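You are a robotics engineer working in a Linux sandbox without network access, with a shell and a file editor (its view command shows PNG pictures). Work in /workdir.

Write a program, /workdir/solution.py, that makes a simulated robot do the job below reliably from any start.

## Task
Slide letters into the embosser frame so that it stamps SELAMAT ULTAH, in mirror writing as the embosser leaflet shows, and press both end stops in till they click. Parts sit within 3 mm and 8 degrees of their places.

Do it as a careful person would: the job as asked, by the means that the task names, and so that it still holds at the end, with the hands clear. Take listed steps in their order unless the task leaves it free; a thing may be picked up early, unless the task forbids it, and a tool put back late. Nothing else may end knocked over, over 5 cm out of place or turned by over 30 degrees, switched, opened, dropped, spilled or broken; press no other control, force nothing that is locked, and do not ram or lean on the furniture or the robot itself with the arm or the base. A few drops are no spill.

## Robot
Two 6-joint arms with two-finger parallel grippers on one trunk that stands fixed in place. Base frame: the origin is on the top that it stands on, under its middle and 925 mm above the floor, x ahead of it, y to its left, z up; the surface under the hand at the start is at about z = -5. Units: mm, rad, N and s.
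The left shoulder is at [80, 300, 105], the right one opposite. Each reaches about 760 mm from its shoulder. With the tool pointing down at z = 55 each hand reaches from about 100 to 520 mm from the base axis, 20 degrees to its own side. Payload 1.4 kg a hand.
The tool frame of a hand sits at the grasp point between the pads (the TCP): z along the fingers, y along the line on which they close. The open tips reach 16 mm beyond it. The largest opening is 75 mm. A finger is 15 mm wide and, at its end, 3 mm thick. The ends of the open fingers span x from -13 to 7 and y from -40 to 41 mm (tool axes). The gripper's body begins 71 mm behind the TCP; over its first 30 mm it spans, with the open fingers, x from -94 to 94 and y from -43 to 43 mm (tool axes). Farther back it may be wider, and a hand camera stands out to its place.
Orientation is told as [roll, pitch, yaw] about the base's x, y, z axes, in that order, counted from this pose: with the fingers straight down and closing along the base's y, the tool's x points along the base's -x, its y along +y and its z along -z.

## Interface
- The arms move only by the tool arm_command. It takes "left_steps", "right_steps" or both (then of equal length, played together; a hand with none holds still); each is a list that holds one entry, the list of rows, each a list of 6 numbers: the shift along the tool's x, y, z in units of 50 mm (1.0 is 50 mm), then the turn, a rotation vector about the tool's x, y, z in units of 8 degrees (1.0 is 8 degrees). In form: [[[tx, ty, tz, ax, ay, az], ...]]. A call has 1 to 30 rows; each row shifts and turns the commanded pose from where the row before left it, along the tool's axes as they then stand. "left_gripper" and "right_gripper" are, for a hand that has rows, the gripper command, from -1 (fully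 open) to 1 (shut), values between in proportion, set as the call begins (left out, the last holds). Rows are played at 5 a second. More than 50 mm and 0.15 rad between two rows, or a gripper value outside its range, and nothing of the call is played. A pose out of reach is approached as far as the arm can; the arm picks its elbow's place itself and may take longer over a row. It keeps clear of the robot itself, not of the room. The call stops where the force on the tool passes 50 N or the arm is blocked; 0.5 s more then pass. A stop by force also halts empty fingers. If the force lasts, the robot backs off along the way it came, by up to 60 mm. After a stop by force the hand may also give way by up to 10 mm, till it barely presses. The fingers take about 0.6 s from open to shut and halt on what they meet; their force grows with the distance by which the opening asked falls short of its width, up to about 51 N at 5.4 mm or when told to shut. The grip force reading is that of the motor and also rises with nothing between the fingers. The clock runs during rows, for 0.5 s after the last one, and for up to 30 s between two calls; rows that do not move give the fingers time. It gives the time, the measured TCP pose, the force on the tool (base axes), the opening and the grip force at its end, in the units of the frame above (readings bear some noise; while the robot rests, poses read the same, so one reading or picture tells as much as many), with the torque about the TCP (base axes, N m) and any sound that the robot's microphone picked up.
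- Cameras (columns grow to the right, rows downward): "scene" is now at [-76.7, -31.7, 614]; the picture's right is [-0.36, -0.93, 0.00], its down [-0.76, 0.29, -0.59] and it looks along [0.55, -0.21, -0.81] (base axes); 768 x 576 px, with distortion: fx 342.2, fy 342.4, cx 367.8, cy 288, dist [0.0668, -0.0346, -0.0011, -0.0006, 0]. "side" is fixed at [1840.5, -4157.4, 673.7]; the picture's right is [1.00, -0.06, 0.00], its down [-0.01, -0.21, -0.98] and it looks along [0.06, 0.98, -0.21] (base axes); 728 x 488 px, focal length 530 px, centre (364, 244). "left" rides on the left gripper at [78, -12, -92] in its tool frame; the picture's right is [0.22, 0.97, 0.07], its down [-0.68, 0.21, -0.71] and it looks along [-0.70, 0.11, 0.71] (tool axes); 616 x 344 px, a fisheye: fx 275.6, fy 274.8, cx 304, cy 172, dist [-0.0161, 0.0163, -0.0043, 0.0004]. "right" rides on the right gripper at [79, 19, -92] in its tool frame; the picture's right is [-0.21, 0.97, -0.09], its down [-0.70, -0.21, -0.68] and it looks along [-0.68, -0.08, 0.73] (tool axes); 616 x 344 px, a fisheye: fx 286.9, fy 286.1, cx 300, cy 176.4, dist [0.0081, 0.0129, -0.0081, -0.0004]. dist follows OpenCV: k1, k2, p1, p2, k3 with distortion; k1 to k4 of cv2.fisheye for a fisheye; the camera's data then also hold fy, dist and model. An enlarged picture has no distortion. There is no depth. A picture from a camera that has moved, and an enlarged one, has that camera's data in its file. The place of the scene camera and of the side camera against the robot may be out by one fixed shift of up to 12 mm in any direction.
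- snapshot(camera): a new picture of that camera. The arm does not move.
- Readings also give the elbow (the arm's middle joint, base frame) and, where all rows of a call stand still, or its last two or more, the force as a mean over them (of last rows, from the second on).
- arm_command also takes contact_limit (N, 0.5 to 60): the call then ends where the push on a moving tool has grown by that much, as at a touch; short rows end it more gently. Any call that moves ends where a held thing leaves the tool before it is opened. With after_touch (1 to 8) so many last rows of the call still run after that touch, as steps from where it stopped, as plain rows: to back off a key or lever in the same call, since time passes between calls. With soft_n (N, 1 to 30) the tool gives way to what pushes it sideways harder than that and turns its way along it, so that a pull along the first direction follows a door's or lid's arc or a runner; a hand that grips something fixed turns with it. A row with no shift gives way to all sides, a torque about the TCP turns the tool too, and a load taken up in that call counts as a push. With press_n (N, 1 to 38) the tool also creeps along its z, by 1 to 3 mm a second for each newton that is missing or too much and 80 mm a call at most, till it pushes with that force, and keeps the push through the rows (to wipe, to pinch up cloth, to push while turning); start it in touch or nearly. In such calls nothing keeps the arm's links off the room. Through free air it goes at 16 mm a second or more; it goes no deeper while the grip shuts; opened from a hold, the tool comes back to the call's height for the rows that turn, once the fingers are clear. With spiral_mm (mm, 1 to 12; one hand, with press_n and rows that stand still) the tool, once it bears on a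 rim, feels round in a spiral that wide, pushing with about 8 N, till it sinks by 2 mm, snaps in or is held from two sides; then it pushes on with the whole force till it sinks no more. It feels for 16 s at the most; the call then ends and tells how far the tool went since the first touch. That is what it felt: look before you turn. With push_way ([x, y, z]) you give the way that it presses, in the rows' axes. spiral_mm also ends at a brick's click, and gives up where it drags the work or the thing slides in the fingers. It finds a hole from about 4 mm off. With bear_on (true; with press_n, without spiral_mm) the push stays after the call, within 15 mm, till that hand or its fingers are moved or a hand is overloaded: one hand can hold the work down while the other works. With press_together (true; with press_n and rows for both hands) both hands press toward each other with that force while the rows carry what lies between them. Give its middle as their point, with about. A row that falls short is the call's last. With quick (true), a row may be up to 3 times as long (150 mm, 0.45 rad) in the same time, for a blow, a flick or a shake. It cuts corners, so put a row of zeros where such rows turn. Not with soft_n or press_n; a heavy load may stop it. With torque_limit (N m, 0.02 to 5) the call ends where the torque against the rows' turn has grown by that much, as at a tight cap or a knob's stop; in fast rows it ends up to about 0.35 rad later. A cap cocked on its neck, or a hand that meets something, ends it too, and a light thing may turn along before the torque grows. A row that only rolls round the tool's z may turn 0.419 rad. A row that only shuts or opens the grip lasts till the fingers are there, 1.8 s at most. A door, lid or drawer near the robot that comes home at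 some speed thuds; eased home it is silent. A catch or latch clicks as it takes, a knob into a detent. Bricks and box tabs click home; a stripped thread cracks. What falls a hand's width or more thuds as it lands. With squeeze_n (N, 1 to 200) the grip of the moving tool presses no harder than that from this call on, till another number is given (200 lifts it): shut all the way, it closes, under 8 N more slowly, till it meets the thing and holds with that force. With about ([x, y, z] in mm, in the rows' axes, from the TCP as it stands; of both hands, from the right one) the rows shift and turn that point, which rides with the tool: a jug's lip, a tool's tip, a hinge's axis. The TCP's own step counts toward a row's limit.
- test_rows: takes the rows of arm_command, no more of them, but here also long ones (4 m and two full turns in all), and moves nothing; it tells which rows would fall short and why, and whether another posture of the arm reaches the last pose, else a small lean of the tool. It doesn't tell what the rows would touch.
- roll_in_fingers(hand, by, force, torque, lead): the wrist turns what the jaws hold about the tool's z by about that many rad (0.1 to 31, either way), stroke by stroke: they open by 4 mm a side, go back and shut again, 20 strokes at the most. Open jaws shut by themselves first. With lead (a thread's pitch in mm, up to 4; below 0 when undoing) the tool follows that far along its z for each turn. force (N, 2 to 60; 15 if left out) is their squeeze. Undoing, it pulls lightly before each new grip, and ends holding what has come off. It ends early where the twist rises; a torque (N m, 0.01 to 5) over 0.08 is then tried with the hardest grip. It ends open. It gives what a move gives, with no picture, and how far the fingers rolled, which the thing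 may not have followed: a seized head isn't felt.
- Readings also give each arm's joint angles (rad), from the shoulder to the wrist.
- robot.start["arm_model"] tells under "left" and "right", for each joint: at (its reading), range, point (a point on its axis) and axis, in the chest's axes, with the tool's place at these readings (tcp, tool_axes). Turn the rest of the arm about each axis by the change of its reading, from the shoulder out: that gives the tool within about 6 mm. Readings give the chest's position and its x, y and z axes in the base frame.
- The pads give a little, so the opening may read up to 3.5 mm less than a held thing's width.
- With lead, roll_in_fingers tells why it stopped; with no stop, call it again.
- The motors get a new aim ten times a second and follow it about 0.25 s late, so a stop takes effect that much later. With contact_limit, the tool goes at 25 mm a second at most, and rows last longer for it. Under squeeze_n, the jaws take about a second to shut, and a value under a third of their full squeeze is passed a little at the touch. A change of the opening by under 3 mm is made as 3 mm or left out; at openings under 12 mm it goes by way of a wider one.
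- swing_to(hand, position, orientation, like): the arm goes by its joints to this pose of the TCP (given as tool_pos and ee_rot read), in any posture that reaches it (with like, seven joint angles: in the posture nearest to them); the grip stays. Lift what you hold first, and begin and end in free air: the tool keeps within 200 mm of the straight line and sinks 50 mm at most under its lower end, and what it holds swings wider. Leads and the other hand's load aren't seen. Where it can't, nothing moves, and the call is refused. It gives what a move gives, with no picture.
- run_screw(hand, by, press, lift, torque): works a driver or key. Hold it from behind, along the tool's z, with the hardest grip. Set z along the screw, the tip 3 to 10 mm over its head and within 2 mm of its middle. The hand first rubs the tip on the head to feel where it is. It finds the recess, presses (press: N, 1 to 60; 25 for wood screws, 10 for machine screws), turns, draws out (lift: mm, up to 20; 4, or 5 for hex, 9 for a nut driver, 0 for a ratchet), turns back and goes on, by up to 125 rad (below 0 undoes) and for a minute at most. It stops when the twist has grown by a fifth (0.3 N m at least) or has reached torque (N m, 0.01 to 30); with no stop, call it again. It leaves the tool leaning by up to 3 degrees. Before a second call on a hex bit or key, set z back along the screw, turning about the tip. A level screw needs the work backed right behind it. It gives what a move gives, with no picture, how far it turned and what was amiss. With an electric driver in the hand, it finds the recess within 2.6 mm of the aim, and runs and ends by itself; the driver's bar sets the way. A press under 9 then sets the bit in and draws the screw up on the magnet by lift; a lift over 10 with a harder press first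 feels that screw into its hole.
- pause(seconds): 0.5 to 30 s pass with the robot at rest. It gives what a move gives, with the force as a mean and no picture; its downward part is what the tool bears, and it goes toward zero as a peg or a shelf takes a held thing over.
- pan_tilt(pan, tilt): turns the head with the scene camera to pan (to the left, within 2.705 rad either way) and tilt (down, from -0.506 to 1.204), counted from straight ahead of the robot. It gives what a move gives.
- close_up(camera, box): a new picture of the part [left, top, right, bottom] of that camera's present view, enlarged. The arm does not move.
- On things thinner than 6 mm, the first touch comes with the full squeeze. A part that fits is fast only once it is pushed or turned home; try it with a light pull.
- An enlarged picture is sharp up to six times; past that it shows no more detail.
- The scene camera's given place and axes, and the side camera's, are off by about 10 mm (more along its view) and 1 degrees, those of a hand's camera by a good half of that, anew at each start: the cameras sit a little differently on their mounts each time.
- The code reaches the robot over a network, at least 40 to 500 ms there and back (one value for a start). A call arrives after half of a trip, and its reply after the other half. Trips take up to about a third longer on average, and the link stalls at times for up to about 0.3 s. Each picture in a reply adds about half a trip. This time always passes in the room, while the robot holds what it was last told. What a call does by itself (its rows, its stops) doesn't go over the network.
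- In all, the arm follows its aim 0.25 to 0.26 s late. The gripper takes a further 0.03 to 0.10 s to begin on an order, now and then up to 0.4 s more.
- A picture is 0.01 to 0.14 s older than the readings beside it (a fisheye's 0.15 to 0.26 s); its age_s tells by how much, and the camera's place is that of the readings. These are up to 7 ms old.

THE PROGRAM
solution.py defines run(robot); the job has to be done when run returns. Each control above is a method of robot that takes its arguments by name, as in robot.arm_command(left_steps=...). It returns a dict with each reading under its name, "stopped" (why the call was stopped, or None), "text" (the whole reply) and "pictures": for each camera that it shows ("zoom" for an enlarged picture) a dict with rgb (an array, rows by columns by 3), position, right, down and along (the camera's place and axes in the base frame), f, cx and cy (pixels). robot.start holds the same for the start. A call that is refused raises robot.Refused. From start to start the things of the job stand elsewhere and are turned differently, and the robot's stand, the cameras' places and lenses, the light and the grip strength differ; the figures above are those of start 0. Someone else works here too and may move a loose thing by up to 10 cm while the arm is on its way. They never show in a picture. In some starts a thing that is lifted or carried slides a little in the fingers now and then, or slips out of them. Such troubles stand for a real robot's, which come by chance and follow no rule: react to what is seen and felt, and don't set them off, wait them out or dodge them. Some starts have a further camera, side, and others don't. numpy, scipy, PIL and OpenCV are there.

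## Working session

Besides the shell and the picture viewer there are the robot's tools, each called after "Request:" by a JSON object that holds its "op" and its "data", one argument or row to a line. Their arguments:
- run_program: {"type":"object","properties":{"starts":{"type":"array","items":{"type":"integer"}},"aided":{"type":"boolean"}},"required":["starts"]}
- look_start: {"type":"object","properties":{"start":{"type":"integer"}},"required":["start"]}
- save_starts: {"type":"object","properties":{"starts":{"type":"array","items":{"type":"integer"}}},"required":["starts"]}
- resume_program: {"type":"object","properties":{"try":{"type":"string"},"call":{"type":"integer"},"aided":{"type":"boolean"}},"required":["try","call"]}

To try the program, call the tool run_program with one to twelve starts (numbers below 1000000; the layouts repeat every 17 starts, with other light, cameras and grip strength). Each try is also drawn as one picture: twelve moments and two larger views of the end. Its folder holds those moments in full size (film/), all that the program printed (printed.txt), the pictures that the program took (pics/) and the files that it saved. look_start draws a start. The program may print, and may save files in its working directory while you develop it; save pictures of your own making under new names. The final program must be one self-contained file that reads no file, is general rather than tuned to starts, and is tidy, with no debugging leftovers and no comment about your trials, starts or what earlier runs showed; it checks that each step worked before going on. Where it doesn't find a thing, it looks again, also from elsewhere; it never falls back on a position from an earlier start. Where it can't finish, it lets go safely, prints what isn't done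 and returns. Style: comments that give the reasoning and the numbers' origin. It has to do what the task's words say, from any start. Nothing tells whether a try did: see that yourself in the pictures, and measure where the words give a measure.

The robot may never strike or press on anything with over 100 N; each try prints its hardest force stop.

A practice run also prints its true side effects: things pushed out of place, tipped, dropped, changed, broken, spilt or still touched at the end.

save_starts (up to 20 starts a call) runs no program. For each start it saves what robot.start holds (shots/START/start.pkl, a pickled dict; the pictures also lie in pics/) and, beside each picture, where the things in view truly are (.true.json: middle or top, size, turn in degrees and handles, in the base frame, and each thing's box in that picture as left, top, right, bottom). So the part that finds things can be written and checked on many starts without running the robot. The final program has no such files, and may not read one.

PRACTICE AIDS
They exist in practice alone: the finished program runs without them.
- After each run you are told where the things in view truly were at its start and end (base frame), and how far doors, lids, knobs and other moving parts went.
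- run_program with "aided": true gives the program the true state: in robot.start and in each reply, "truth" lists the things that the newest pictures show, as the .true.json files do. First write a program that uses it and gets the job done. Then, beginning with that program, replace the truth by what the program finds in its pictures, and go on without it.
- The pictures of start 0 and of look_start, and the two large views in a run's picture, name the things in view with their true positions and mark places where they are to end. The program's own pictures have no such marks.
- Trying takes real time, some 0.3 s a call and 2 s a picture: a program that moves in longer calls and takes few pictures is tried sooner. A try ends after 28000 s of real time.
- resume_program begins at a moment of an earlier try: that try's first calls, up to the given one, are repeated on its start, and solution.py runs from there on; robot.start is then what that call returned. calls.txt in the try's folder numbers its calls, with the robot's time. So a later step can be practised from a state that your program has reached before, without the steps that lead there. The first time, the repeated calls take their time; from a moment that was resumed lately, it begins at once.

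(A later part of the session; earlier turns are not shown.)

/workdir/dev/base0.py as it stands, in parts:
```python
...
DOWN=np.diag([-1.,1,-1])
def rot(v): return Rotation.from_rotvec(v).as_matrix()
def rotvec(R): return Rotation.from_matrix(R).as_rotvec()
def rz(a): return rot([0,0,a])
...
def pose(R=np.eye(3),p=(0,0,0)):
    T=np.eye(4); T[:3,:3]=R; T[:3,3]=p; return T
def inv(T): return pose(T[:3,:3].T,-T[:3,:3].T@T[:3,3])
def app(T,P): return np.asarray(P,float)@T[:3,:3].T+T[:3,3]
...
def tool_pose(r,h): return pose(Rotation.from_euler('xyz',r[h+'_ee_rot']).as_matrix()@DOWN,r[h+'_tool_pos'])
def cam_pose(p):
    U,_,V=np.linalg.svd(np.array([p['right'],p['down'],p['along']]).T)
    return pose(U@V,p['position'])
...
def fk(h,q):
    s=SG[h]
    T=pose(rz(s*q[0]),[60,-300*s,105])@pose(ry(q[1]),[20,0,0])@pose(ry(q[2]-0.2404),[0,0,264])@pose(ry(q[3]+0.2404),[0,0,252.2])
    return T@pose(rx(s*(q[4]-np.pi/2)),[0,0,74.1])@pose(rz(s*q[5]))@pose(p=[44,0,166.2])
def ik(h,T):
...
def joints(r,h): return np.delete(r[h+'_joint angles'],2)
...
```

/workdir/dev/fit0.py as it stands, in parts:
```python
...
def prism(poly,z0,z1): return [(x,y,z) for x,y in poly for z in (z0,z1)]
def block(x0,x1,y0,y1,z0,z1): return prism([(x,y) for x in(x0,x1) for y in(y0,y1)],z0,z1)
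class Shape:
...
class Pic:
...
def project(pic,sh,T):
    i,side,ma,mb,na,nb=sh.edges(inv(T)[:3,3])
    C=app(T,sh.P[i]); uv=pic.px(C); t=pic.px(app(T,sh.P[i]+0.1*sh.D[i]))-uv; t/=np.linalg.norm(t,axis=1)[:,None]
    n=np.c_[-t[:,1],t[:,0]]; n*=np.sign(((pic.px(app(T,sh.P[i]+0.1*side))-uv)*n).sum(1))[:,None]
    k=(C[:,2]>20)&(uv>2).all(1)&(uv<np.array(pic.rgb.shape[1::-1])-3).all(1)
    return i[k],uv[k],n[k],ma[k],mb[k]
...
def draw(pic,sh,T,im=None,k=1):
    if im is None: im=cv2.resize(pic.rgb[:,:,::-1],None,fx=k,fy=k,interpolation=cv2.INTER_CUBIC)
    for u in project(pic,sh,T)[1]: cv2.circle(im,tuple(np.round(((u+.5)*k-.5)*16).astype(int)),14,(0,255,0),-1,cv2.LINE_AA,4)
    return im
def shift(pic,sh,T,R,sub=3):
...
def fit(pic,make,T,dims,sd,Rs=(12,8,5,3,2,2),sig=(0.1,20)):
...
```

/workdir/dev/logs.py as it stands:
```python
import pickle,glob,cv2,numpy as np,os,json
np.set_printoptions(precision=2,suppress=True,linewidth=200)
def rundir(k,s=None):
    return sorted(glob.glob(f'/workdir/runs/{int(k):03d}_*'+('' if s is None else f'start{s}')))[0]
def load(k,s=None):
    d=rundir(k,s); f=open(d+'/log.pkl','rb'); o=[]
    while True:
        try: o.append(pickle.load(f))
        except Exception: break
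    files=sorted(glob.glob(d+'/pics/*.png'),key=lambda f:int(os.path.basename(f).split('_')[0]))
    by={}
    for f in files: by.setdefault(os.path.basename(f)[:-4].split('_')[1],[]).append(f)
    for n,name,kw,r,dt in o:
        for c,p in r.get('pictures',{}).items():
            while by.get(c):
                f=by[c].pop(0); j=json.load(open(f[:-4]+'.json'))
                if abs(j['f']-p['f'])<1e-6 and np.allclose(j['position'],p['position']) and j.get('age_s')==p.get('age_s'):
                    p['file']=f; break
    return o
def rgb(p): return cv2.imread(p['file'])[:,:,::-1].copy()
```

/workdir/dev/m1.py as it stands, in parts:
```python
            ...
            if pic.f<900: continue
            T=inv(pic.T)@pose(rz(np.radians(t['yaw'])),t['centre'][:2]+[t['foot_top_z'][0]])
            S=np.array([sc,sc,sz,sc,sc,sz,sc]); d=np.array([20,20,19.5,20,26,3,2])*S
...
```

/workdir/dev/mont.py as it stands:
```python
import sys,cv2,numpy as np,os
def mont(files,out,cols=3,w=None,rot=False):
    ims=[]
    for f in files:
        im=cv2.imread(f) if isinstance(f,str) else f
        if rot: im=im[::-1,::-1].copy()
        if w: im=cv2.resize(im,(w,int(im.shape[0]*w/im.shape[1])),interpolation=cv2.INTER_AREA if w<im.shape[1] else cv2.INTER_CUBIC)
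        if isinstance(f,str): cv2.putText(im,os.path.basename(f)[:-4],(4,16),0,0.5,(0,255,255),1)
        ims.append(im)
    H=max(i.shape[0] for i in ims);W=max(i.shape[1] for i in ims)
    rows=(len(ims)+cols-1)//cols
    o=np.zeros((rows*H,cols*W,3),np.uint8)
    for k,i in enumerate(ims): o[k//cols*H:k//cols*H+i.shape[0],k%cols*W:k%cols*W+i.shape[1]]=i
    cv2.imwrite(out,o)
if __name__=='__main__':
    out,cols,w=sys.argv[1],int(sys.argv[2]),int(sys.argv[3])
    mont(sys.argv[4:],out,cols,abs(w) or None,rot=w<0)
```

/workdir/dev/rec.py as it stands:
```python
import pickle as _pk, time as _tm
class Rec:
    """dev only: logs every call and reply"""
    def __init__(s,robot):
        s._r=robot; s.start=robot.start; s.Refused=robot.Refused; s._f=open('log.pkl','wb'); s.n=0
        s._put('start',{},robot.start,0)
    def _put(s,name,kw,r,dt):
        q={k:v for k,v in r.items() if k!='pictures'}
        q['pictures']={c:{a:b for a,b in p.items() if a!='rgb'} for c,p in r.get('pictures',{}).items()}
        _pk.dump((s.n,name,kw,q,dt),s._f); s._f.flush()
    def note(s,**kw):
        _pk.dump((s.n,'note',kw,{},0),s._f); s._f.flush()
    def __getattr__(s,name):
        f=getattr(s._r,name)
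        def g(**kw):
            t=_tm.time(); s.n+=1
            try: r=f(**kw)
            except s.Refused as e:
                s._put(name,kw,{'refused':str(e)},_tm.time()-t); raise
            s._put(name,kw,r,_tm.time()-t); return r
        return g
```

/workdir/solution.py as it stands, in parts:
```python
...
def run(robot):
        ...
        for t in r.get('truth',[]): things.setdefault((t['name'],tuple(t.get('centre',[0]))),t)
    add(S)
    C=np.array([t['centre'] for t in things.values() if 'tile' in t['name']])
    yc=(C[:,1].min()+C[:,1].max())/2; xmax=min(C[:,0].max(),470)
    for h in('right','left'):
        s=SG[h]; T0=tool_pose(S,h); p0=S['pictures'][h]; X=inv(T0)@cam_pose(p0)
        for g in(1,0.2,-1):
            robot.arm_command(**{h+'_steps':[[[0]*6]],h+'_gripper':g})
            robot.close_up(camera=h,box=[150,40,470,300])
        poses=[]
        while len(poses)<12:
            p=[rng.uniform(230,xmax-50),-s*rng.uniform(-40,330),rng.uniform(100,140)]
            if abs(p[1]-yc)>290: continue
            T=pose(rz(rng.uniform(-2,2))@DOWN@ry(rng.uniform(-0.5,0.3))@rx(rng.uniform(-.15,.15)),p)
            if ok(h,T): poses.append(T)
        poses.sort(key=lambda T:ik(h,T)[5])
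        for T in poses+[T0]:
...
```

View /workdir/view/a.png

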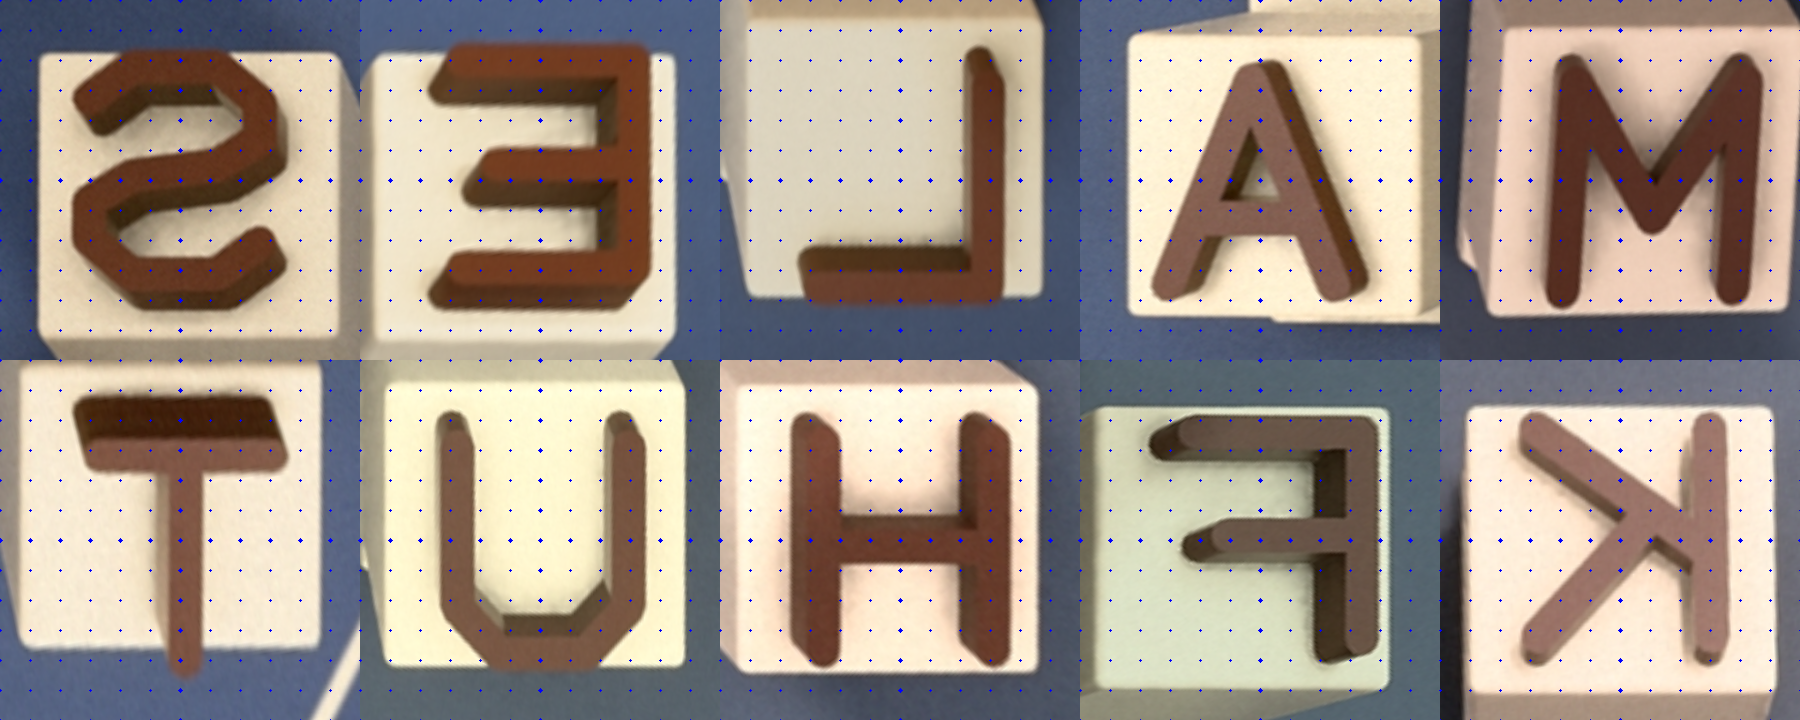

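```bash
cd /workdir/dev; cat > mod0.py <<'E'
from fit0 import *
ST={'s':[[(1,.85),(.75,1),(.25,1),(0,.8),(0,.65),(.25,.53),(.75,.47),(1,.35),(1,.2),(.75,0),(.25,0),(0,.15)]],
'e':[[(1,1),(0,1),(0,0),(1,0)],[(0,.5),(.8,.5)]],'l':[[(0,1),(0,0),(1,0)]],'a':[[(0,0),(.5,1),(1,0)],[(.18,.35),(.82,.35)]],
'm':[[(0,0),(0,1),(.5,.35),(1,1),(1,0)]],'t':[[(0,1),(1,1)],[(.5,1),(.5,0)]],'u':[[(0,1),(0,.2),(.25,0),(.75,0),(1,.2),(1,1)]],
'h':[[(0,0),(0,1)],[(1,0),(1,1)],[(0,.5),(1,.5)]],'f':[[(1,1),(0,1),(0,0)],[(0,.5),(.8,.5)]],'k':[[(0,0),(0,1)],[(1,1),(0,.45)],[(.3,.6),(1,0)]]}
def tile_solids(st,d):
    w,b,h,fb,fh,c,W,H,r,top=d
    so=[(1,block(-w/2,w/2,-b/2,b/2,fh,h)),(1,prism([(sx*x,sy*y) for sx in(-1,1) for sy in(-1,1) for x,y in((w/2,fb/2-c),(w/2-c,fb/2))],0,fh))]
    for line in st:
        p=(np.array(line)-.5)*[-W,H]
        for a,e in zip(p,p[1:]):
            t=(e-a)/np.linalg.norm(e-a)*r; n=np.array([-t[1],t[0]])
            so.append((2,prism([a+n,a-n,a-.9*t+.5*n,a-.9*t-.5*n,e+n,e-n,e+.9*t+.5*n,e+.9*t-.5*n],h,top)))
    return so
def scaled(so,s): return [(m,np.array(v)*s) for m,v in so]
def frame_solids(d):
    X,rc,rw,sw,pw,e0,e1,e2,e3,pl,ch,zf,zl,top=d
    so=[(4,block(-96,96,-46,46,0,zf))]
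    for yc,xa,xb in((rc,-e0,e1),(-rc,-e2,e3)):
        so+=[(3,block(-X,xa,yc-rw,yc+rw,zf,top)),(3,block(xb,X,yc-rw,yc+rw,zf,top))]
        for s in(-1,1):
            so+=[(3,block(xa,xb,yc+s*pw,yc+s*rw,zf,top)),(3,prism([(xa+pl,yc+s*pw),(xa+pl+ch,yc+s*sw),(xb,yc+s*sw),(xb,yc+s*pw)],zl,top))]
    return so
E
cat > m2.py <<'E'
from mod0 import *
from mont import mont
res=pickle.load(open('m1.pkl','rb')); D={}
for s,ch,p,T,d,sc,sz in res:
    pic=Pic(p); mk=lambda d:Shape(scaled(tile_solids(ST[ch],d),[sc,sc,sz]),1.03)
    d=[20,19,19,26,2.9,1.8,11.4,14,1.1,22]
    T,d,g=fit(pic,mk,T,d,[0]*10,(8,6,4))
    T,d,g=fit(pic,mk,T,d,[1,1,1,0,1,1,1,1,1,1],(4,3,2))
    if g>0.75: D.setdefault(s,[]).append(d)
    if ch in 's':
        v=np.array(ST[ch][0]).ravel()
        _,v,g=fit(pic,lambda v:Shape(scaled(tile_solids([v.reshape(-1,2)],d),[sc,sc,sz]),0.53),T,v,[.1]*len(v),(4,3,2),sig=(1e-3,.01))
        print(ch,g,v)
for s in D: print(s,len(D[s]),np.median(D[s],0),np.std(D[s],0))
out=[]
L=load(3)
ps=[l[3]['pictures']['zoom'] for l in L if l[0] in(104,105)]
ps.append(dict(json.load(open('../runs/002_start0/pics/005_zoom.json')),file='../runs/002_start0/pics/005_zoom.png'))
for p in ps:
    pic=Pic(p); T=inv(pic.T)@pose(rz(np.radians(-89)),[302,-122,9])
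    mk=lambda d:Shape(scaled(frame_solids(d),[1.075,1.075,1.08]),2.03)
    d=[93,22,18.5,10.5,14,82,82,62,62,24,4,12,17,20]
    T,q=shift(pic,mk(d),T,90,3)
    T,d,g=fit(pic,mk,T,d,[0]*14,(20,14,10,6,6))
    T,d,g=fit(pic,mk,T,d,[3,0,3,3,3,3,3,3,3,3,3,3,3,0],(6,5,4,3,2,2))
    print(g,d); out.append(draw(pic,mk(d),T,k=1.5))
mont(out[::2],'../view/a.png',2)
E
time python3 m2.py
```

```text
s 0.8280346820809249 [ 0.99  0.85  0.76  0.99  0.24  1.   -0.    0.82 -0.    0.66  0.25  0.53  0.75  0.47  0.99  0.35  1.    0.18  0.76  0.    0.24  0.01  0.    0.15]
s 0.7467105263157895 [ 1.    0.85  0.74  1.    0.25  1.   -0.    0.83  0.    0.65  0.26  0.52  0.75  0.47  1.    0.35  1.    0.18  0.76  0.    0.25  0.    0.    0.15]
s 0.8804347826086957 [ 1.    0.85  0.75  1.    0.26  1.    0.01  0.83  0.01  0.65  0.26  0.53  0.75  0.47  0.99  0.35  1.01  0.18  0.76 -0.    0.25  0.    0.01  0.15]
s 0.8803571428571428 [ 0.98  0.85  0.73  1.    0.23  1.   -0.01  0.83 -0.01  0.65  0.24  0.53  0.73  0.48  0.97  0.35  0.97  0.18  0.73  0.    0.25  0.   -0.01  0.15]
s 0.8309352517985612 [ 1.    0.85  0.74  1.    0.26  1.    0.02  0.83  0.01  0.65  0.26  0.53  0.74  0.48  1.    0.34  0.99  0.18  0.75  0.    0.25 -0.   -0.01  0.16]
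0 16 [19.94 18.97 19.08 26.    2.85  1.68 11.49 13.76  1.12 21.95] [0.2  0.1  0.2  0.   0.13 0.14 0.26 0.37 0.02 0.23]
19 14 [19.91 19.03 19.03 26.    2.79  1.72 11.22 13.65  1.11 21.98] [0.19 0.18 0.17 0.   0.17 0.07 0.22 0.36 0.02 0.23]
13 17 [20.   19.04 18.85 26.    2.73  1.74 11.26 13.62  1.1  21.93] [0.21 0.28 0.31 0.   0.19 0.07 0.41 0.34 0.02 0.26]
0.8877358490566037 [94.57 22.   18.14  9.68 12.9  80.24 84.29 60.86 65.12 26.9   5.05 13.88 20.02 20.  ]
0.8605974395448079 [91.99 22.   18.15  9.65 12.84 78.51 84.3  58.51 61.18 25.82  3.83 14.18 19.99 20.  ]
0.851963746223565 [91.87 22.   18.11  9.7  14.59 80.28 81.72 60.68 63.95 21.33  3.97  8.94 20.   20.  ]
real	0m16.570s
user	0m16.489s
sys	0m0.283s
```

View /workdir/view/a.png

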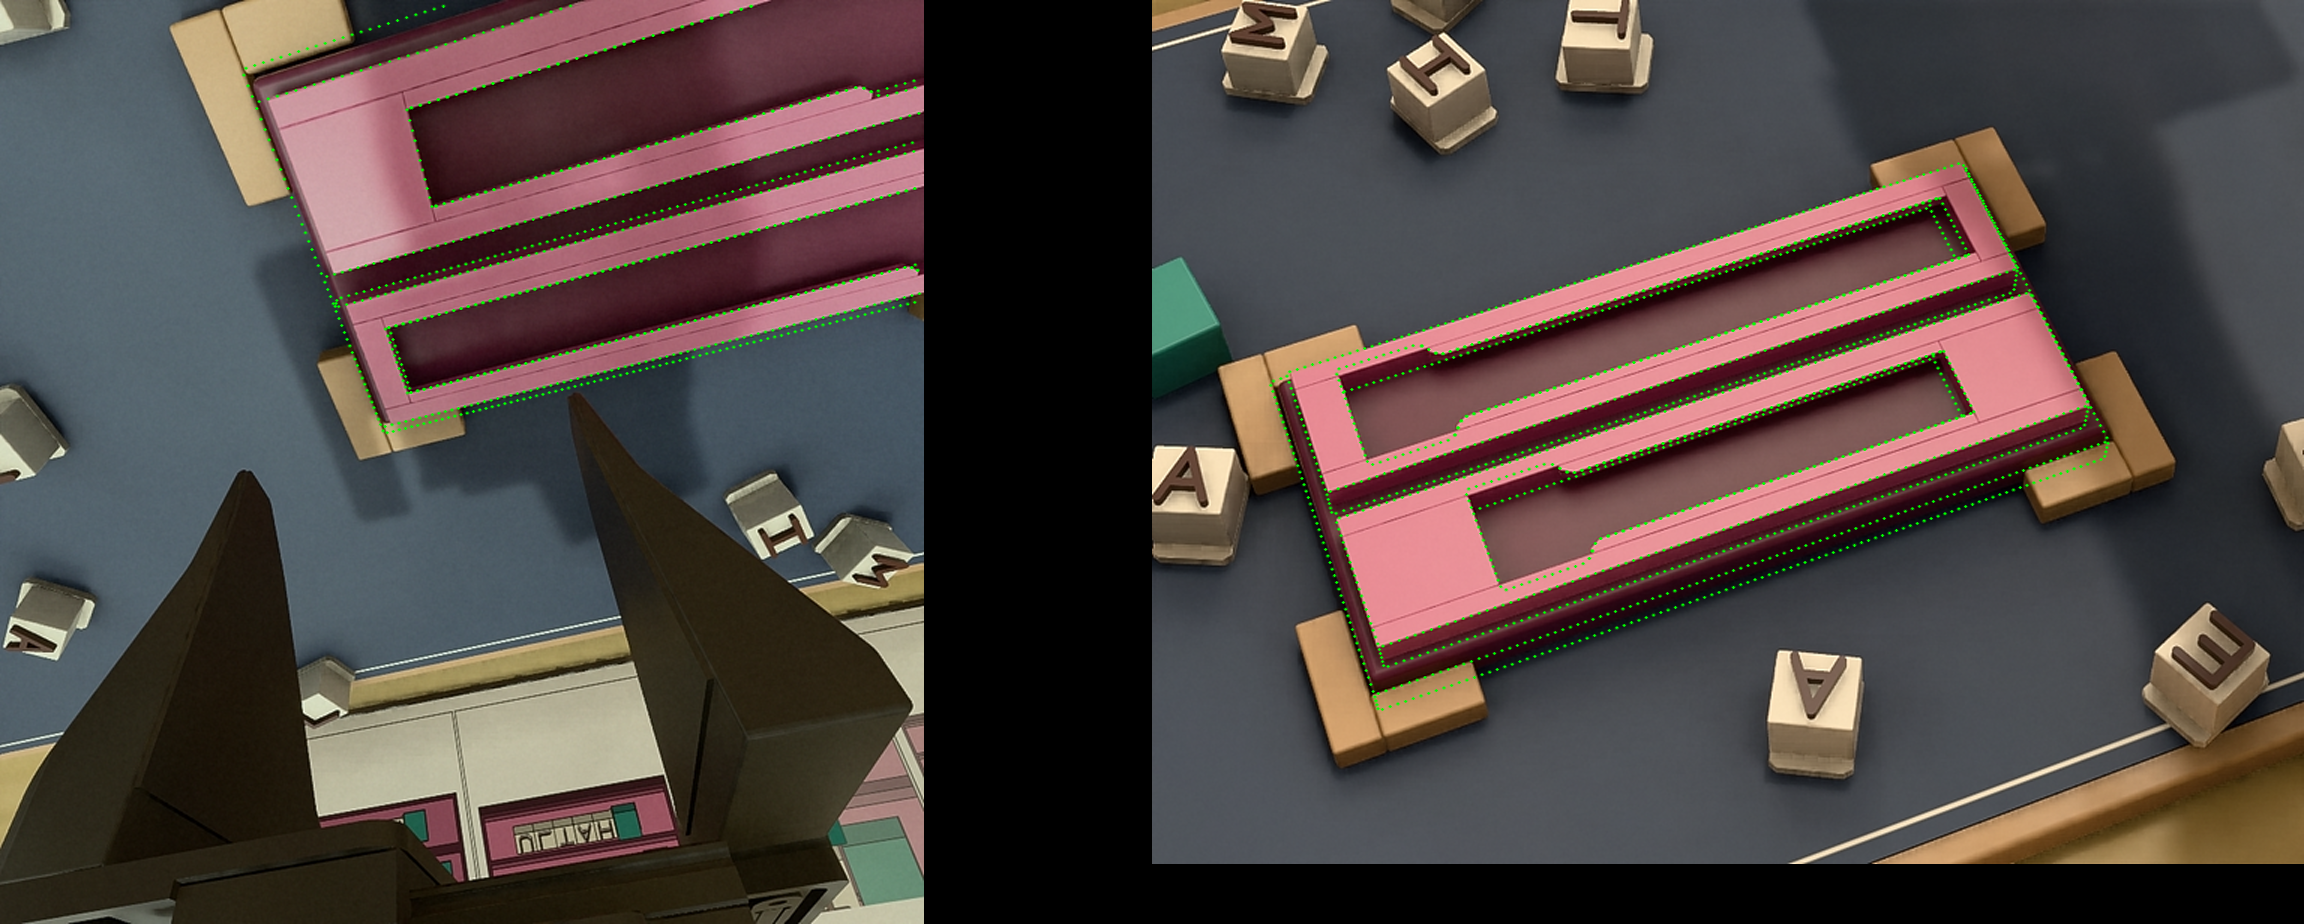

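```bash
cd /workdir/dev; cat >> mod0.py <<'E'
class Flat:
    def __init__(s,loops,step):
        P=[];D=[]
        for v in loops:
            v=np.array(v,float)
            for a,b in zip(v,np.roll(v,-1,0)):
                L=np.linalg.norm(b-a); n=max(1,int(L/step)); P+=list(a+((np.arange(n)+.5)/n)[:,None]*(b-a)); D+=[(b-a)/L]*n
        s.P=np.array(P);s.D=np.array(D)
    def edges(s,eye):
        n=len(s.P); return np.arange(n),np.cross([0,0,1],s.D),np.ones(n),np.zeros(n),None,None
def frame_flat(d,sc):
    X,rc,rw,sw,pw,e0,e1,e2,e3,pl,ch,cw=d; lo=[]
    for yc,xa,xb in((rc,-e0,e1),(-rc,-e2,e3)):
        lo.append([(-X,yc-rw,0),(X,yc-rw,0),(X,yc+rw,0),(-X,yc+rw,0)])
        h=[(xa,pw),(xa+pl,pw),(xa+pl,cw),(xa+pl+ch,sw),(xb,sw)]
        lo.append([(x,yc+y,0) for x,y in h]+[(x,yc-y,0) for x,y in h[::-1]])
    return Flat([np.array(l)*sc for l in lo],1.03)
E
cat > m3.py <<'E'
from mod0 import *
from mont import mont
out=[]
L=load(3)
ps=[l[3]['pictures']['zoom'] for l in L if l[0] in(105,)]
ps.append(dict(json.load(open('../runs/002_start0/pics/005_zoom.json')),file='../runs/002_start0/pics/005_zoom.png'))
for p in ps:
    pic=Pic(p); T=inv(pic.T)@pose(rz(np.radians(-89)),[302,-122,30])
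    mk=lambda d:frame_flat(d,1.075)
    d=[92,22,18.2,9.8,13.5,81.5,81.5,61.5,61.5,23,3,12]
    T,q=shift(pic,mk(d),T,90,3)
    T,d,g=fit(pic,mk,T,d,[0]*12,(20,14,10,6,6))
    T,d,g=fit(pic,mk,T,d,[0]+[3]*11,(8,8,6,5,4,3,2,2))
    print(g,d, (pic.T@T)[:3,3],np.degrees(rotvec((pic.T@T)[:3,:3]@rz(np.radians(89)))))
X,Y=np.meshgrid((np.arange(1000)+.5)/12-100,50-(np.arange(1200)+.5)/12)
im=pic.at(pic.px(app(T,np.dstack([X*1.075,Y*1.075,X*0]))),pic.rgb)[:,:,::-1].copy()
for P in frame_flat(d,1).P: cv2.circle(im,(int((P[0]+100)*12),int((50-P[1])*12)),1,(0,255,0),-1)
cv2.imwrite('../view/a.png',im[60:660])
E
time python3 m3.py
```

```text
0.9326424870466321 [92.   22.11 18.23  9.7  12.9  81.82 81.64 62.4  62.36 23.93  6.66 13.62] [ 309.14 -118.41   33.2 ] [-0.38 -5.73  0.24]
0.9993849938499385 [92.   23.02 18.95 10.16 13.49 80.77 84.1  60.56 64.13 23.37  2.88 12.13] [ 310.86 -117.56   16.16] [0.45 0.35 0.07]
real	0m1.229s
user	0m1.271s
sys	0m0.189s
```

View /workdir/view/a.png

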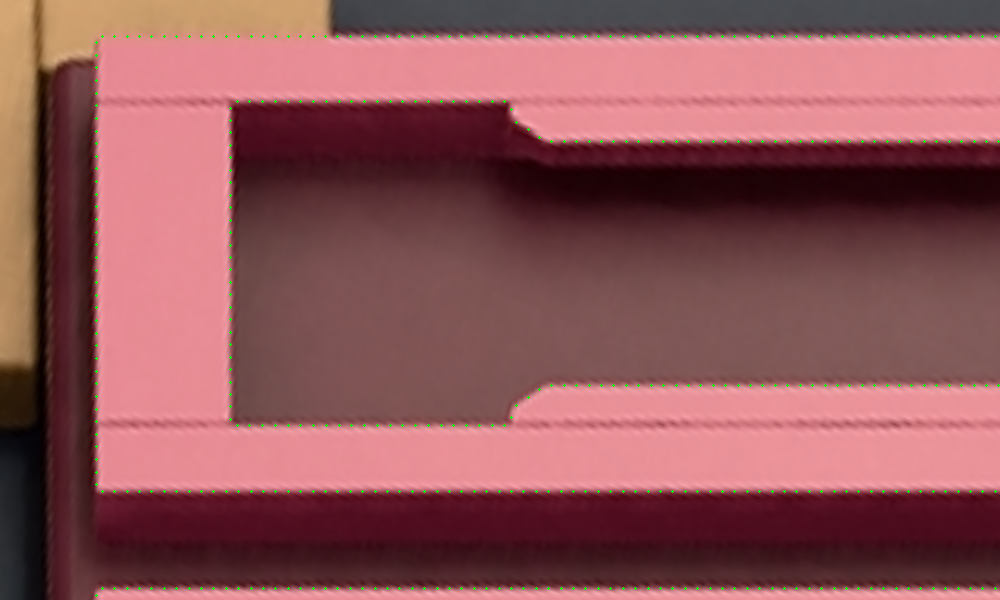

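```bash
cd /workdir/dev; cat > m4.py <<'E'
from mod0 import *
from mont import mont
TD=[20,19,19,26,2.8,1.7,11.3,13.7,1.1,22]; FD=[92,23,19,10.1,13.5,80.75,84.1,60.55,64.1,23.4,2.9,12.1]
class Multi:
    def __init__(s,items):
        s.items=items; s.P=np.vstack([app(T,a.P) for a,T in items]); s.D=np.vstack([a.D@T[:3,:3].T for a,T in items]); s.c=None
    def edges(s,eye):
        if s.c is not None and np.linalg.norm(eye-s.c[0])<8: return s.c[1]
        o=0;I=[];S=[]
        for a,T in s.items:
            e=a.edges(app(inv(T),eye)); I.append(e[0]+o); S.append(e[1]@T[:3,:3].T); o+=len(a.P)
        I=np.concatenate(I); s.c=(eye,(I,np.vstack(S),I*0,I*0,None,None)); return s.c[1]
res=[];out=[]
for s,sc,sz in((0,1.075,1.08),(19,0.95,0.92),(13,0.92,0.77)):
    L=load(4,s); th={}
    for l in L:
        for t in l[3].get('truth',[]): th[t['name'],tuple(t['centre'])]=t
    print([t for t in th.values() if 'tile' not in t['name'] and 'stop' not in t['name']])
    it=[]
    for t in th.values():
        T=pose(rz(np.radians(t['yaw'])),t['centre'][:2]+[t['foot_top_z'][0]])
        if 'tile' in t['name'] and not t['tilt']: it.append((Shape(scaled(tile_solids(ST[t['name'][7]],TD),[sc,sc,sz]),3),T))
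        if 'frame' in t['name']: f=frame_flat(FD,sc); f.P=f.P[::5]; f.D=f.D[::5]; it.append((f,T@pose(p=[0,0,20*sz])))
    M=Multi(it)
    for i,(n,name,kw,r,dt) in enumerate(L):
        if name=='close_up' and kw['box']==[90,0,526,200]:
            pic=Pic(r['pictures']['zoom']); h=kw['camera']; best=[]
            if len(project(pic,M,inv(pic.T))[0])<300: continue
            for a in np.arange(-.09,.091,.03):
                T,q=shift(pic,M,pose(rz(a))@inv(pic.T),40,2); T,q=shift(pic,M,T,10,2)
                T,_,g=fit(pic,lambda d:M,T,[],[],(12,10,8,6,4,3,2,2),sig=(.1,60)); best.append((g,T))
            g,T=max(best,key=lambda b:b[0]); Tt=tool_pose(L[i-1][3],h); q=joints(L[i-1][3],h)
            E=inv(Tt)@inv(T)@inv(pic.T)@Tt
            if g>0.6: print(s,h,round(g,2),q,'|',E[:3,3].round(1),np.degrees(rotvec(E[:3,:3])).round(1))
            res.append((s,h,g,q,Tt,pic.T,inv(T),r['pictures']['zoom']))
pickle.dump(res,open('m4.pkl','wb'))
E
time python3 m4.py
```

```text
[{'name': 'embosser board', 'centre': [334.0, -122.0, 7.0], 'size': [817.0, 355.0, 23.0], 'yaw': -89.0, 'tilt': 0, 'foot_top_z': [-5.0, 18.0]}, {'name': 'embosser frame', 'centre': [302.0, -122.0, 20.0], 'size': [206.0, 99.0, 21.0], 'yaw': -89.0, 'tilt': 0, 'foot_top_z': [9.0, 30.0]}]
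0 right 0.68 [-0.03  0.04  1.85  1.36  1.34 -1.83] | [4.8 1.1 4.8] [-4.6 -2.4  1.5]
0 right 0.77 [ 0.36 -0.14  1.91  1.34  1.2  -1.49] | [15.1  1.9  0.7] [-4.9 -0.6  2.4]
0 right 0.87 [0.27 0.38 1.37 1.37 1.96 1.18] | [ 2.1 -2.8  6.3] [ 3.7  4.3 -1.5]
0 left 0.64 [ 0.38  0.34  1.42  1.41  1.23 -1.49] | [15.2 -4.3 -3.6] [ 3.7  1.1 -1.9]
[{'name': 'embosser frame', 'centre': [354.0, -18.0, 16.0], 'size': [182.0, 87.0, 18.0], 'yaw': -94.0, 'tilt': 0, 'foot_top_z': [7.0, 25.0]}, {'name': 'embosser board', 'centre': [383.0, -19.0, 5.0], 'size': [720.0, 313.0, 20.0], 'yaw': -94.0, 'tilt': 0, 'foot_top_z': [-4.0, 15.0]}]
19 right 0.62 [-0.04  0.03  1.85  1.35  1.34 -1.84] | [-6.  -3.7 -0.8] [ 5.6  1.8 -2.2]
19 right 0.83 [0.27 0.38 1.37 1.37 1.96 1.19] | [-1.4  0.7 -0.6] [-4.8 -1.7  1.5]
19 left 0.74 [ 0.18  0.27  1.52  1.25  1.12 -1.5 ] | [11.  -4.5 -5.8] [ 3.2 -1.2 -0.7]
19 left 0.63 [ 0.38  0.28  1.59  1.13  1.5  -1.15] | [11.3 -4.5 -1.5] [3.8 0.  0.6]
19 left 0.72 [0.49 0.02 1.84 1.18 1.71 0.01] | [ 9.1  3.9 -5.6] [1.7 3.6 1.5]
19 left 0.75 [0.85 0.06 1.82 1.22 1.86 1.25] | [-0.3  7.4 -2.1] [-2.9  2.7  1.9]
19 left 0.76 [ 0.86 -0.01  1.83  1.28  1.86  1.33] | [-1.   6.7 -0.9] [-3.   2.4  1.9]
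[{'name': 'embosser frame', 'centre': [357.0, 64.0, 16.0], 'size': [176.0, 84.0, 15.0], 'yaw': -95.0, 'tilt': 0, 'foot_top_z': [8.0, 23.0]}, {'name': 'embosser board', 'centre': [385.0, 62.0, 7.0], 'size': [697.0, 303.0, 16.0], 'yaw': -95.0, 'tilt': 0, 'foot_top_z': [-2.0, 15.0]}]
13 right 0.66 [ 0.46  0.34  1.48  1.34  1.37 -1.41] | [ 7.5 -4.3  1.8] [-2.7 -0.4  6.1]
13 left 0.7 [ 0.38  0.34  1.42  1.4   1.23 -1.49] | [ 6.9 -5.5 -1. ] [0.3 1.4 1.2]
13 left 0.67 [ 0.01  0.12  1.78  1.11  1.36 -1.49] | [ 6.1 -6.8 -2.3] [0.4 0.6 1.2]
13 left 0.78 [ 0.64  0.29  1.56  1.06  1.28 -1.14] | [ 6.1 -6.8 -0.9] [0.1 1.8 1.4]
13 left 0.7 [ 0.64  0.11  1.72  1.11  1.32 -0.83] | [ 6.8 -5.9 -0.7] [-0.6  1.6  1.3]
13 left 0.85 [ 0.86  0.51  1.11  1.37  1.61 -0.52] | [ 5.3 -7.2 -0.2] [-0.9  1.4  1.3]
13 left 0.77 [ 0.28  0.28  1.54  1.39  1.74 -0.28] | [ 5.  -6.4 -2.5] [-0.6 -0.1  1. ]
13 left 0.69 [-0.05 -0.09  1.93  1.28  1.48  1.39] | [ 3.3 -1.6  0.9] [ 1.5 -0.8  2.2]
13 left 0.89 [0.   0.43 1.34 1.38 1.56 0.02] | [ 6.1 -6.  -1.6] [-0.1 -0.4  0.9]
real	1m8.658s
user	1m9.832s
sys	0m2.039s
```

```bash
cd /workdir/dev; cat > m5.py <<'E'
from mod0 import *
from scipy.optimize import least_squares
from mont import mont
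res=pickle.load(open('m4.pkl','rb'))
for s in(0,19,13):
  for h in('right','left'):
    R=[r for r in res if r[0]==s and r[1]==h and r[2]>0.48]
    def f(x):
        o=[]
        for _,_,g,q,Tt,Tc,Tr,p in R:
            E=inv(Tr@inv(Tc)@Tt)@(pose(p=x[12:15])@fk(h,ik(h,Tt)+x[:6]/57.3)@inv(Tt)@Tc@pose(rot(x[6:9]/57.3),x[9:12]))@inv(Tc)@Tt
            o+=list(E[:3,3])+list(rotvec(E[:3,:3])*57.3*3)
        return np.r_[o,x[:6]/6,x[6:9]/1,x[9:12]/6,x[12:15]/20]
    r=least_squares(f,np.zeros(15),loss='soft_l1'); e=r.fun[:-15].reshape(-1,6)
    print(s,h,len(R),'dq',r.x[:6],'cam',r.x[6:12],'base',r.x[12:],'rms',np.sqrt((e**2).mean(0))/[1,1,1,3,3,3])
mont([r[-1]['file'] for r in res if r[0]==13][::3][:8],'../view/a.png',4,462)
E
time python3 m5.py
```

```text
0 right 3 dq [-0.34 -0.2   3.54  1.84 -1.8   0.05] cam [ 0.76 -0.06  0.09 -0.63  0.67 -5.21] base [22.72 -3.89  5.37] rms [0.3  0.04 0.71 0.1  0.05 0.1 ]
0 left 4 dq [-2.1   1.13 -3.19  4.65  0.05 -3.06] cam [ 1.87 -0.86 -1.5   2.92 -0.6   0.35] base [-1.53  0.54 -2.98] rms [0.81 2.35 3.1  1.03 0.32 1.64]
19 right 4 dq [ 0.64 -2.21  0.65 -4.03 -0.39 -0.1 ] cam [ 0.   -0.21 -0.08 -1.21  6.92  0.01] base [-11.81  -4.65 -11.83] rms [4.28 0.37 2.94 0.73 0.73 0.6 ]
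19 left 8 dq [-1.59  2.72 -0.8   1.64 -1.38 -2.32] cam [ 0.1  -0.45 -0.21 -1.09 -4.79  1.37] base [-2.14  1.5  15.99] rms [2.18 1.05 3.75 0.97 0.16 0.51]
13 right 3 dq [-0.82 -0.12  1.24  1.99 -0.74  4.49] cam [-0.11 -0.1   0.08 -0.14  2.82  1.64] base [20.18  0.49 -1.46] rms [0.18 0.23 0.18 0.15 0.08 0.06]
13 left 12 dq [ 0.3  -0.52 -0.67  0.69  1.25 -0.61] cam [ 0.55 -0.85 -0.31 -3.41  0.56 -7.17] base [-0.86 -1.32 -9.19] rms [1.98 1.8  1.31 0.33 0.79 0.48]
real	0m1.914s
user	0m2.015s
sys	0m0.068s
```

View /workdir/view/a.png

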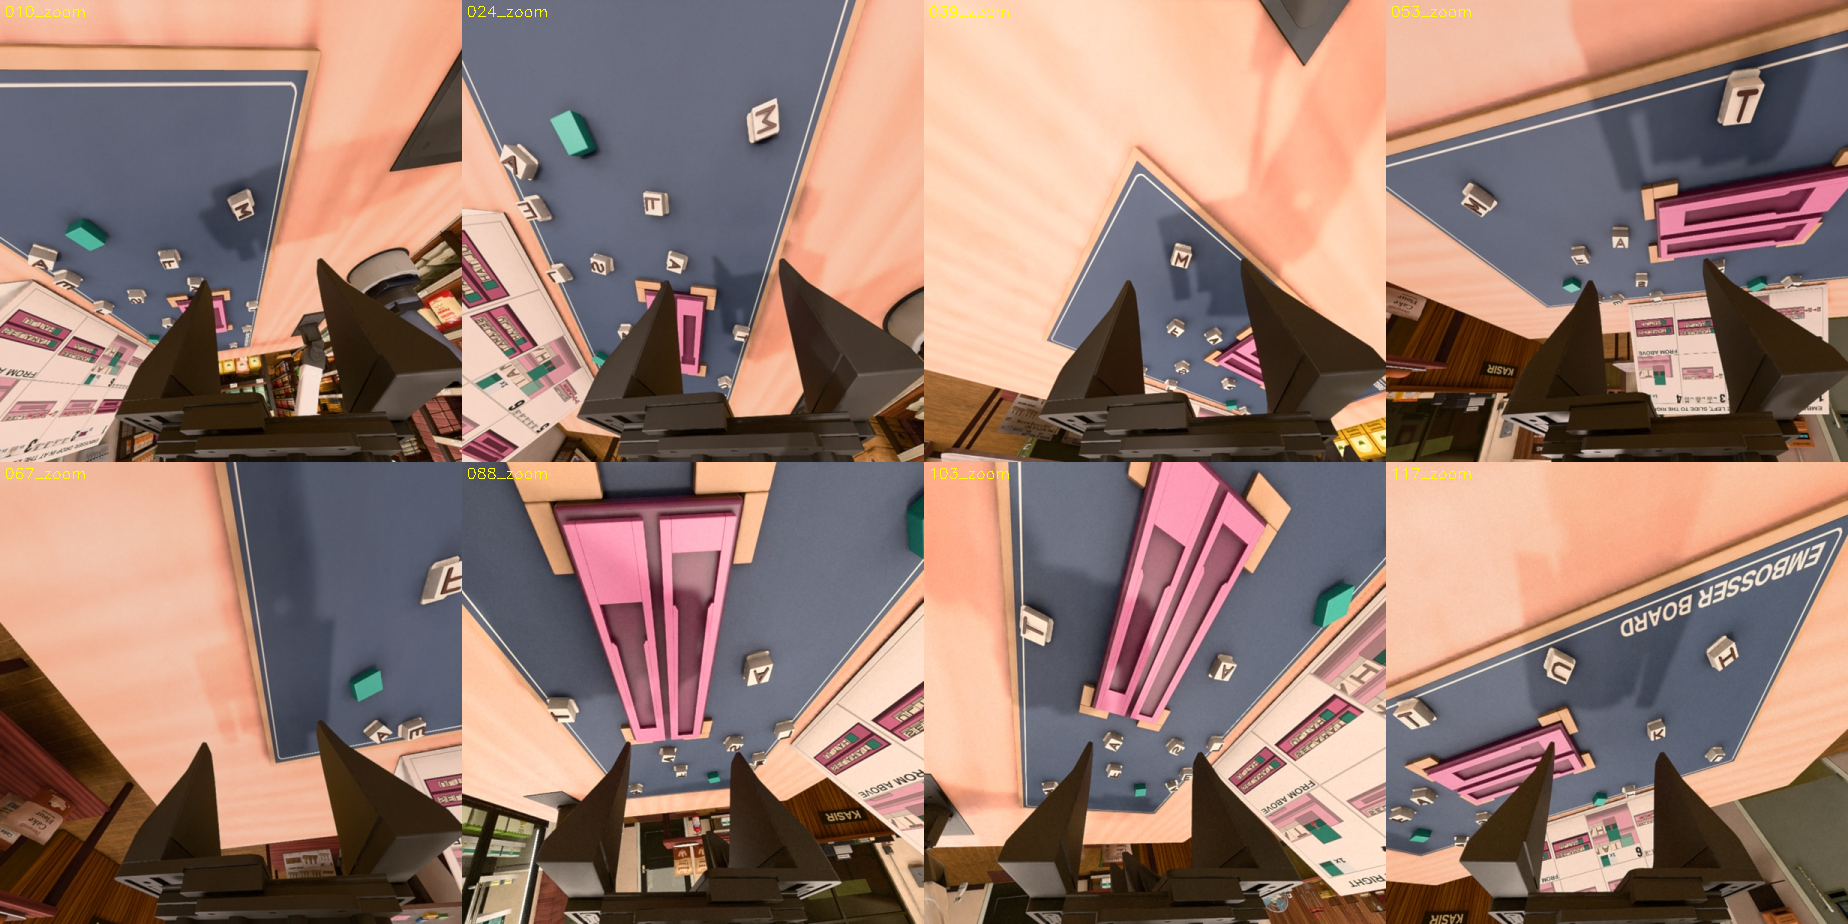

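```bash
cd /workdir/dev; cat rec.py base0.py > ../solution.py; cat >> ../solution.py <<'E'
def run(robot):
    robot=Rec(robot)
    S=robot.start
    for g in(1,0.2,-1):
        robot.arm_command(left_steps=[[[0]*6]],right_steps=[[[0]*6]],left_gripper=g,right_gripper=g)
        for h in('right','left'):
            robot.close_up(camera=h,box=[150,60,470,320])
    p=S['pictures']['scene']
    if p['f']<700 or p['position'][2]>700: return
    h='left'
    for yaw,g in((0,-1),(0.5,-1),(1.0,-1),(1.5,-1),(1.5,0.5),(1.5,1),(-0.5,-1),(-1,-1),(-1.5,-1)):
        T=pose(rz(yaw)@DOWN,[330,320,120])
        robot.swing_to(hand=h,position=T[:3,3].tolist(),orientation=[0,0,yaw])
        robot.arm_command(left_steps=[[[0]*6]],left_gripper=g)
        c=app(inv(cam_pose(p)),app(T,[0,0,-50])); u=c[:2]/c[2]*p['f']+[p['cx'],p['cy']]; w=100/c[2]*p['f']
        robot.close_up(camera='scene',box=[float(max(0,u[0]-w)),float(u[1]-w),float(u[0]+w),float(min(575,u[1]+w))])
E
```

```text
(no output)
```

Request:
{"op": "run_program", "data": {
  "starts": [11,23],
  "aided": true
}}

```text
start 11: the program ran to its end; ended at 30 s after 36 calls; force stops 0; side effects: none; picture: runs/005_start11/film.png
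truly, at the start (base frame, mm): letter s tile middle [305.0, -192.0, 10.0], turned -122.0 degrees; letter e tile middle [453.0, -134.0, 10.0], turned 147.0 degrees; letter l tile middle [252.0, -152.0, 10.0], turned 35.0 degrees; letter a tile middle [263.0, -195.0, 10.0], turned -32.0 degrees; letter m tile middle [418.0, 179.0, 10.0], turned -139.0 degrees; letter a tile middle [270.0, -252.0, 10.0], turned 165.0 degrees; letter t tile middle [498.0, -112.0, 10.0], turned -1.0 degrees; letter u tile middle [352.0, -322.0, 10.0], turned -29.0 degrees; letter a tile middle [425.0, -268.0, 10.0], turned 24.0 degrees; letter l tile middle [267.0, 146.0, 10.0], turned 7.0 degrees; letter t tile middle [405.0, 59.0, 10.0], turned 42.0 degrees; letter h tile middle [475.0, -21.0, 10.0], turned -168.0 degrees; end stop middle [466.0, -266.0, 8.0], turned 27.0 degrees; end stop middle [468.0, 59.0, 8.0], turned 87.0 degrees; letter f tile middle [344.0, -250.0, 10.0], turned -88.0 degrees; letter k tile middle [332.0, 129.0, 10.0], turned -88.0 degrees
truly, at the end (base frame, mm): letter s tile middle [305.0, -192.0, 10.0], turned -122.0 degrees; letter e tile middle [453.0, -134.0, 10.0], turned 147.0 degrees; letter l tile middle [252.0, -152.0, 10.0], turned 35.0 degrees; letter a tile middle [263.0, -195.0, 10.0], turned -32.0 degrees; letter m tile middle [418.0, 179.0, 10.0], turned -139.0 degrees; letter a tile middle [270.0, -252.0, 10.0], turned 165.0 degrees; letter t tile middle [498.0, -112.0, 10.0], turned -1.0 degrees; letter u tile middle [352.0, -322.0, 10.0], turned -29.0 degrees; letter a tile middle [425.0, -268.0, 10.0], turned 24.0 degrees; letter l tile middle [267.0, 146.0, 10.0], turned 7.0 degrees; letter t tile middle [405.0, 59.0, 10.0],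 turned 42.0 degrees; letter h tile middle [475.0, -21.0, 10.0], turned -168.0 degrees; end stop middle [466.0, -266.0, 8.0], turned 27.0 degrees; end stop middle [468.0, 59.0, 8.0], turned 87.0 degrees; letter f tile middle [344.0, -250.0, 10.0], turned -88.0 degrees; paperback middle [194.0, 474.0, 76.0], turned 8.0 degrees

start 23: the program ran to its end; ended at 22 s after 36 calls; force stops 0; side effects: none; picture: runs/005_start23/film.png
truly, at the start (base frame, mm): letter s tile middle [298.0, -449.0, 17.0], turned 52.0 degrees; letter e tile middle [246.0, 51.0, 17.0], turned -172.0 degrees; letter l tile middle [384.0, -285.0, 17.0], turned -52.0 degrees; letter a tile middle [487.0, -315.0, 17.0], turned 163.0 degrees; letter m tile middle [515.0, -50.0, 17.0], turned 23.0 degrees; letter a tile middle [431.0, -215.0, 17.0], turned -19.0 degrees; letter t tile middle [261.0, -367.0, 17.0], turned 16.0 degrees; letter u tile middle [414.0, -42.0, 17.0], turned 10.0 degrees; letter a tile middle [216.0, -377.0, 17.0], turned 38.0 degrees; letter l tile middle [282.0, 142.0, 17.0], turned 82.0 degrees; letter t tile middle [430.0, -148.0, 17.0], turned -33.0 degrees; letter h tile middle [414.0, -107.0, 17.0], turned -33.0 degrees; end stop middle [505.0, 29.0, 15.0], turned 21.0 degrees; end stop middle [443.0, 130.0, 15.0], turned 25.0 degrees; letter f tile middle [351.0, -328.0, 17.0], turned -91.0 degrees; embosser frame middle [335.0, -115.0, 16.0], turned -91.0 degrees
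truly, at the end (base frame, mm): letter s tile middle [298.0, -449.0, 17.0], turned 52.0 degrees; letter e tile middle [246.0, 51.0, 17.0], turned -172.0 degrees; letter l tile middle [384.0, -285.0, 17.0], turned -52.0 degrees; letter a tile middle [487.0, -315.0, 17.0], turned 163.0 degrees; letter m tile middle [515.0, -50.0, 17.0], turned 23.0 degrees; letter a tile middle [431.0, -215.0, 17.0], turned -19.0 degrees; letter t tile middle [261.0, -367.0, 17.0], turned 16.0 degrees; letter u tile middle [414.0, -42.0, 17.0], turned 10.0 degrees; letter a tile middle [216.0, -377.0, 17.0], turned 38.0 degrees; letter l tile middle [282.0, 142.0, 17.0], turned 82.0 degrees; letter t tile middle [430.0, -148.0, 17.0], turned -33.0 degrees; letter h tile middle [414.0, -107.0, 17.0], turned -33.0 degrees; end stop middle [505.0, 29.0, 15.0], turned 21.0 degrees; end stop middle [443.0, 130.0, 15.0], turned 25.0 degrees; letter f tile middle [351.0, -328.0, 17.0], turned -91.0 degrees; embosser frame middle [335.0, -115.0, 16.0], turned -91.0 degrees
```

```bash
cd /workdir/dev; python3 - <<'E'
from logs import *
from mont import mont
L=load(5,11)
fs=[l[3]['pictures']['zoom']['file'] for l in L if l[1]=='close_up' and l[2]['camera']=='scene']
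mont([fs[i] for i in(0,2,3,4,6,8)],'../view/a.png',3,640)
E
```

```text
(no output)
```

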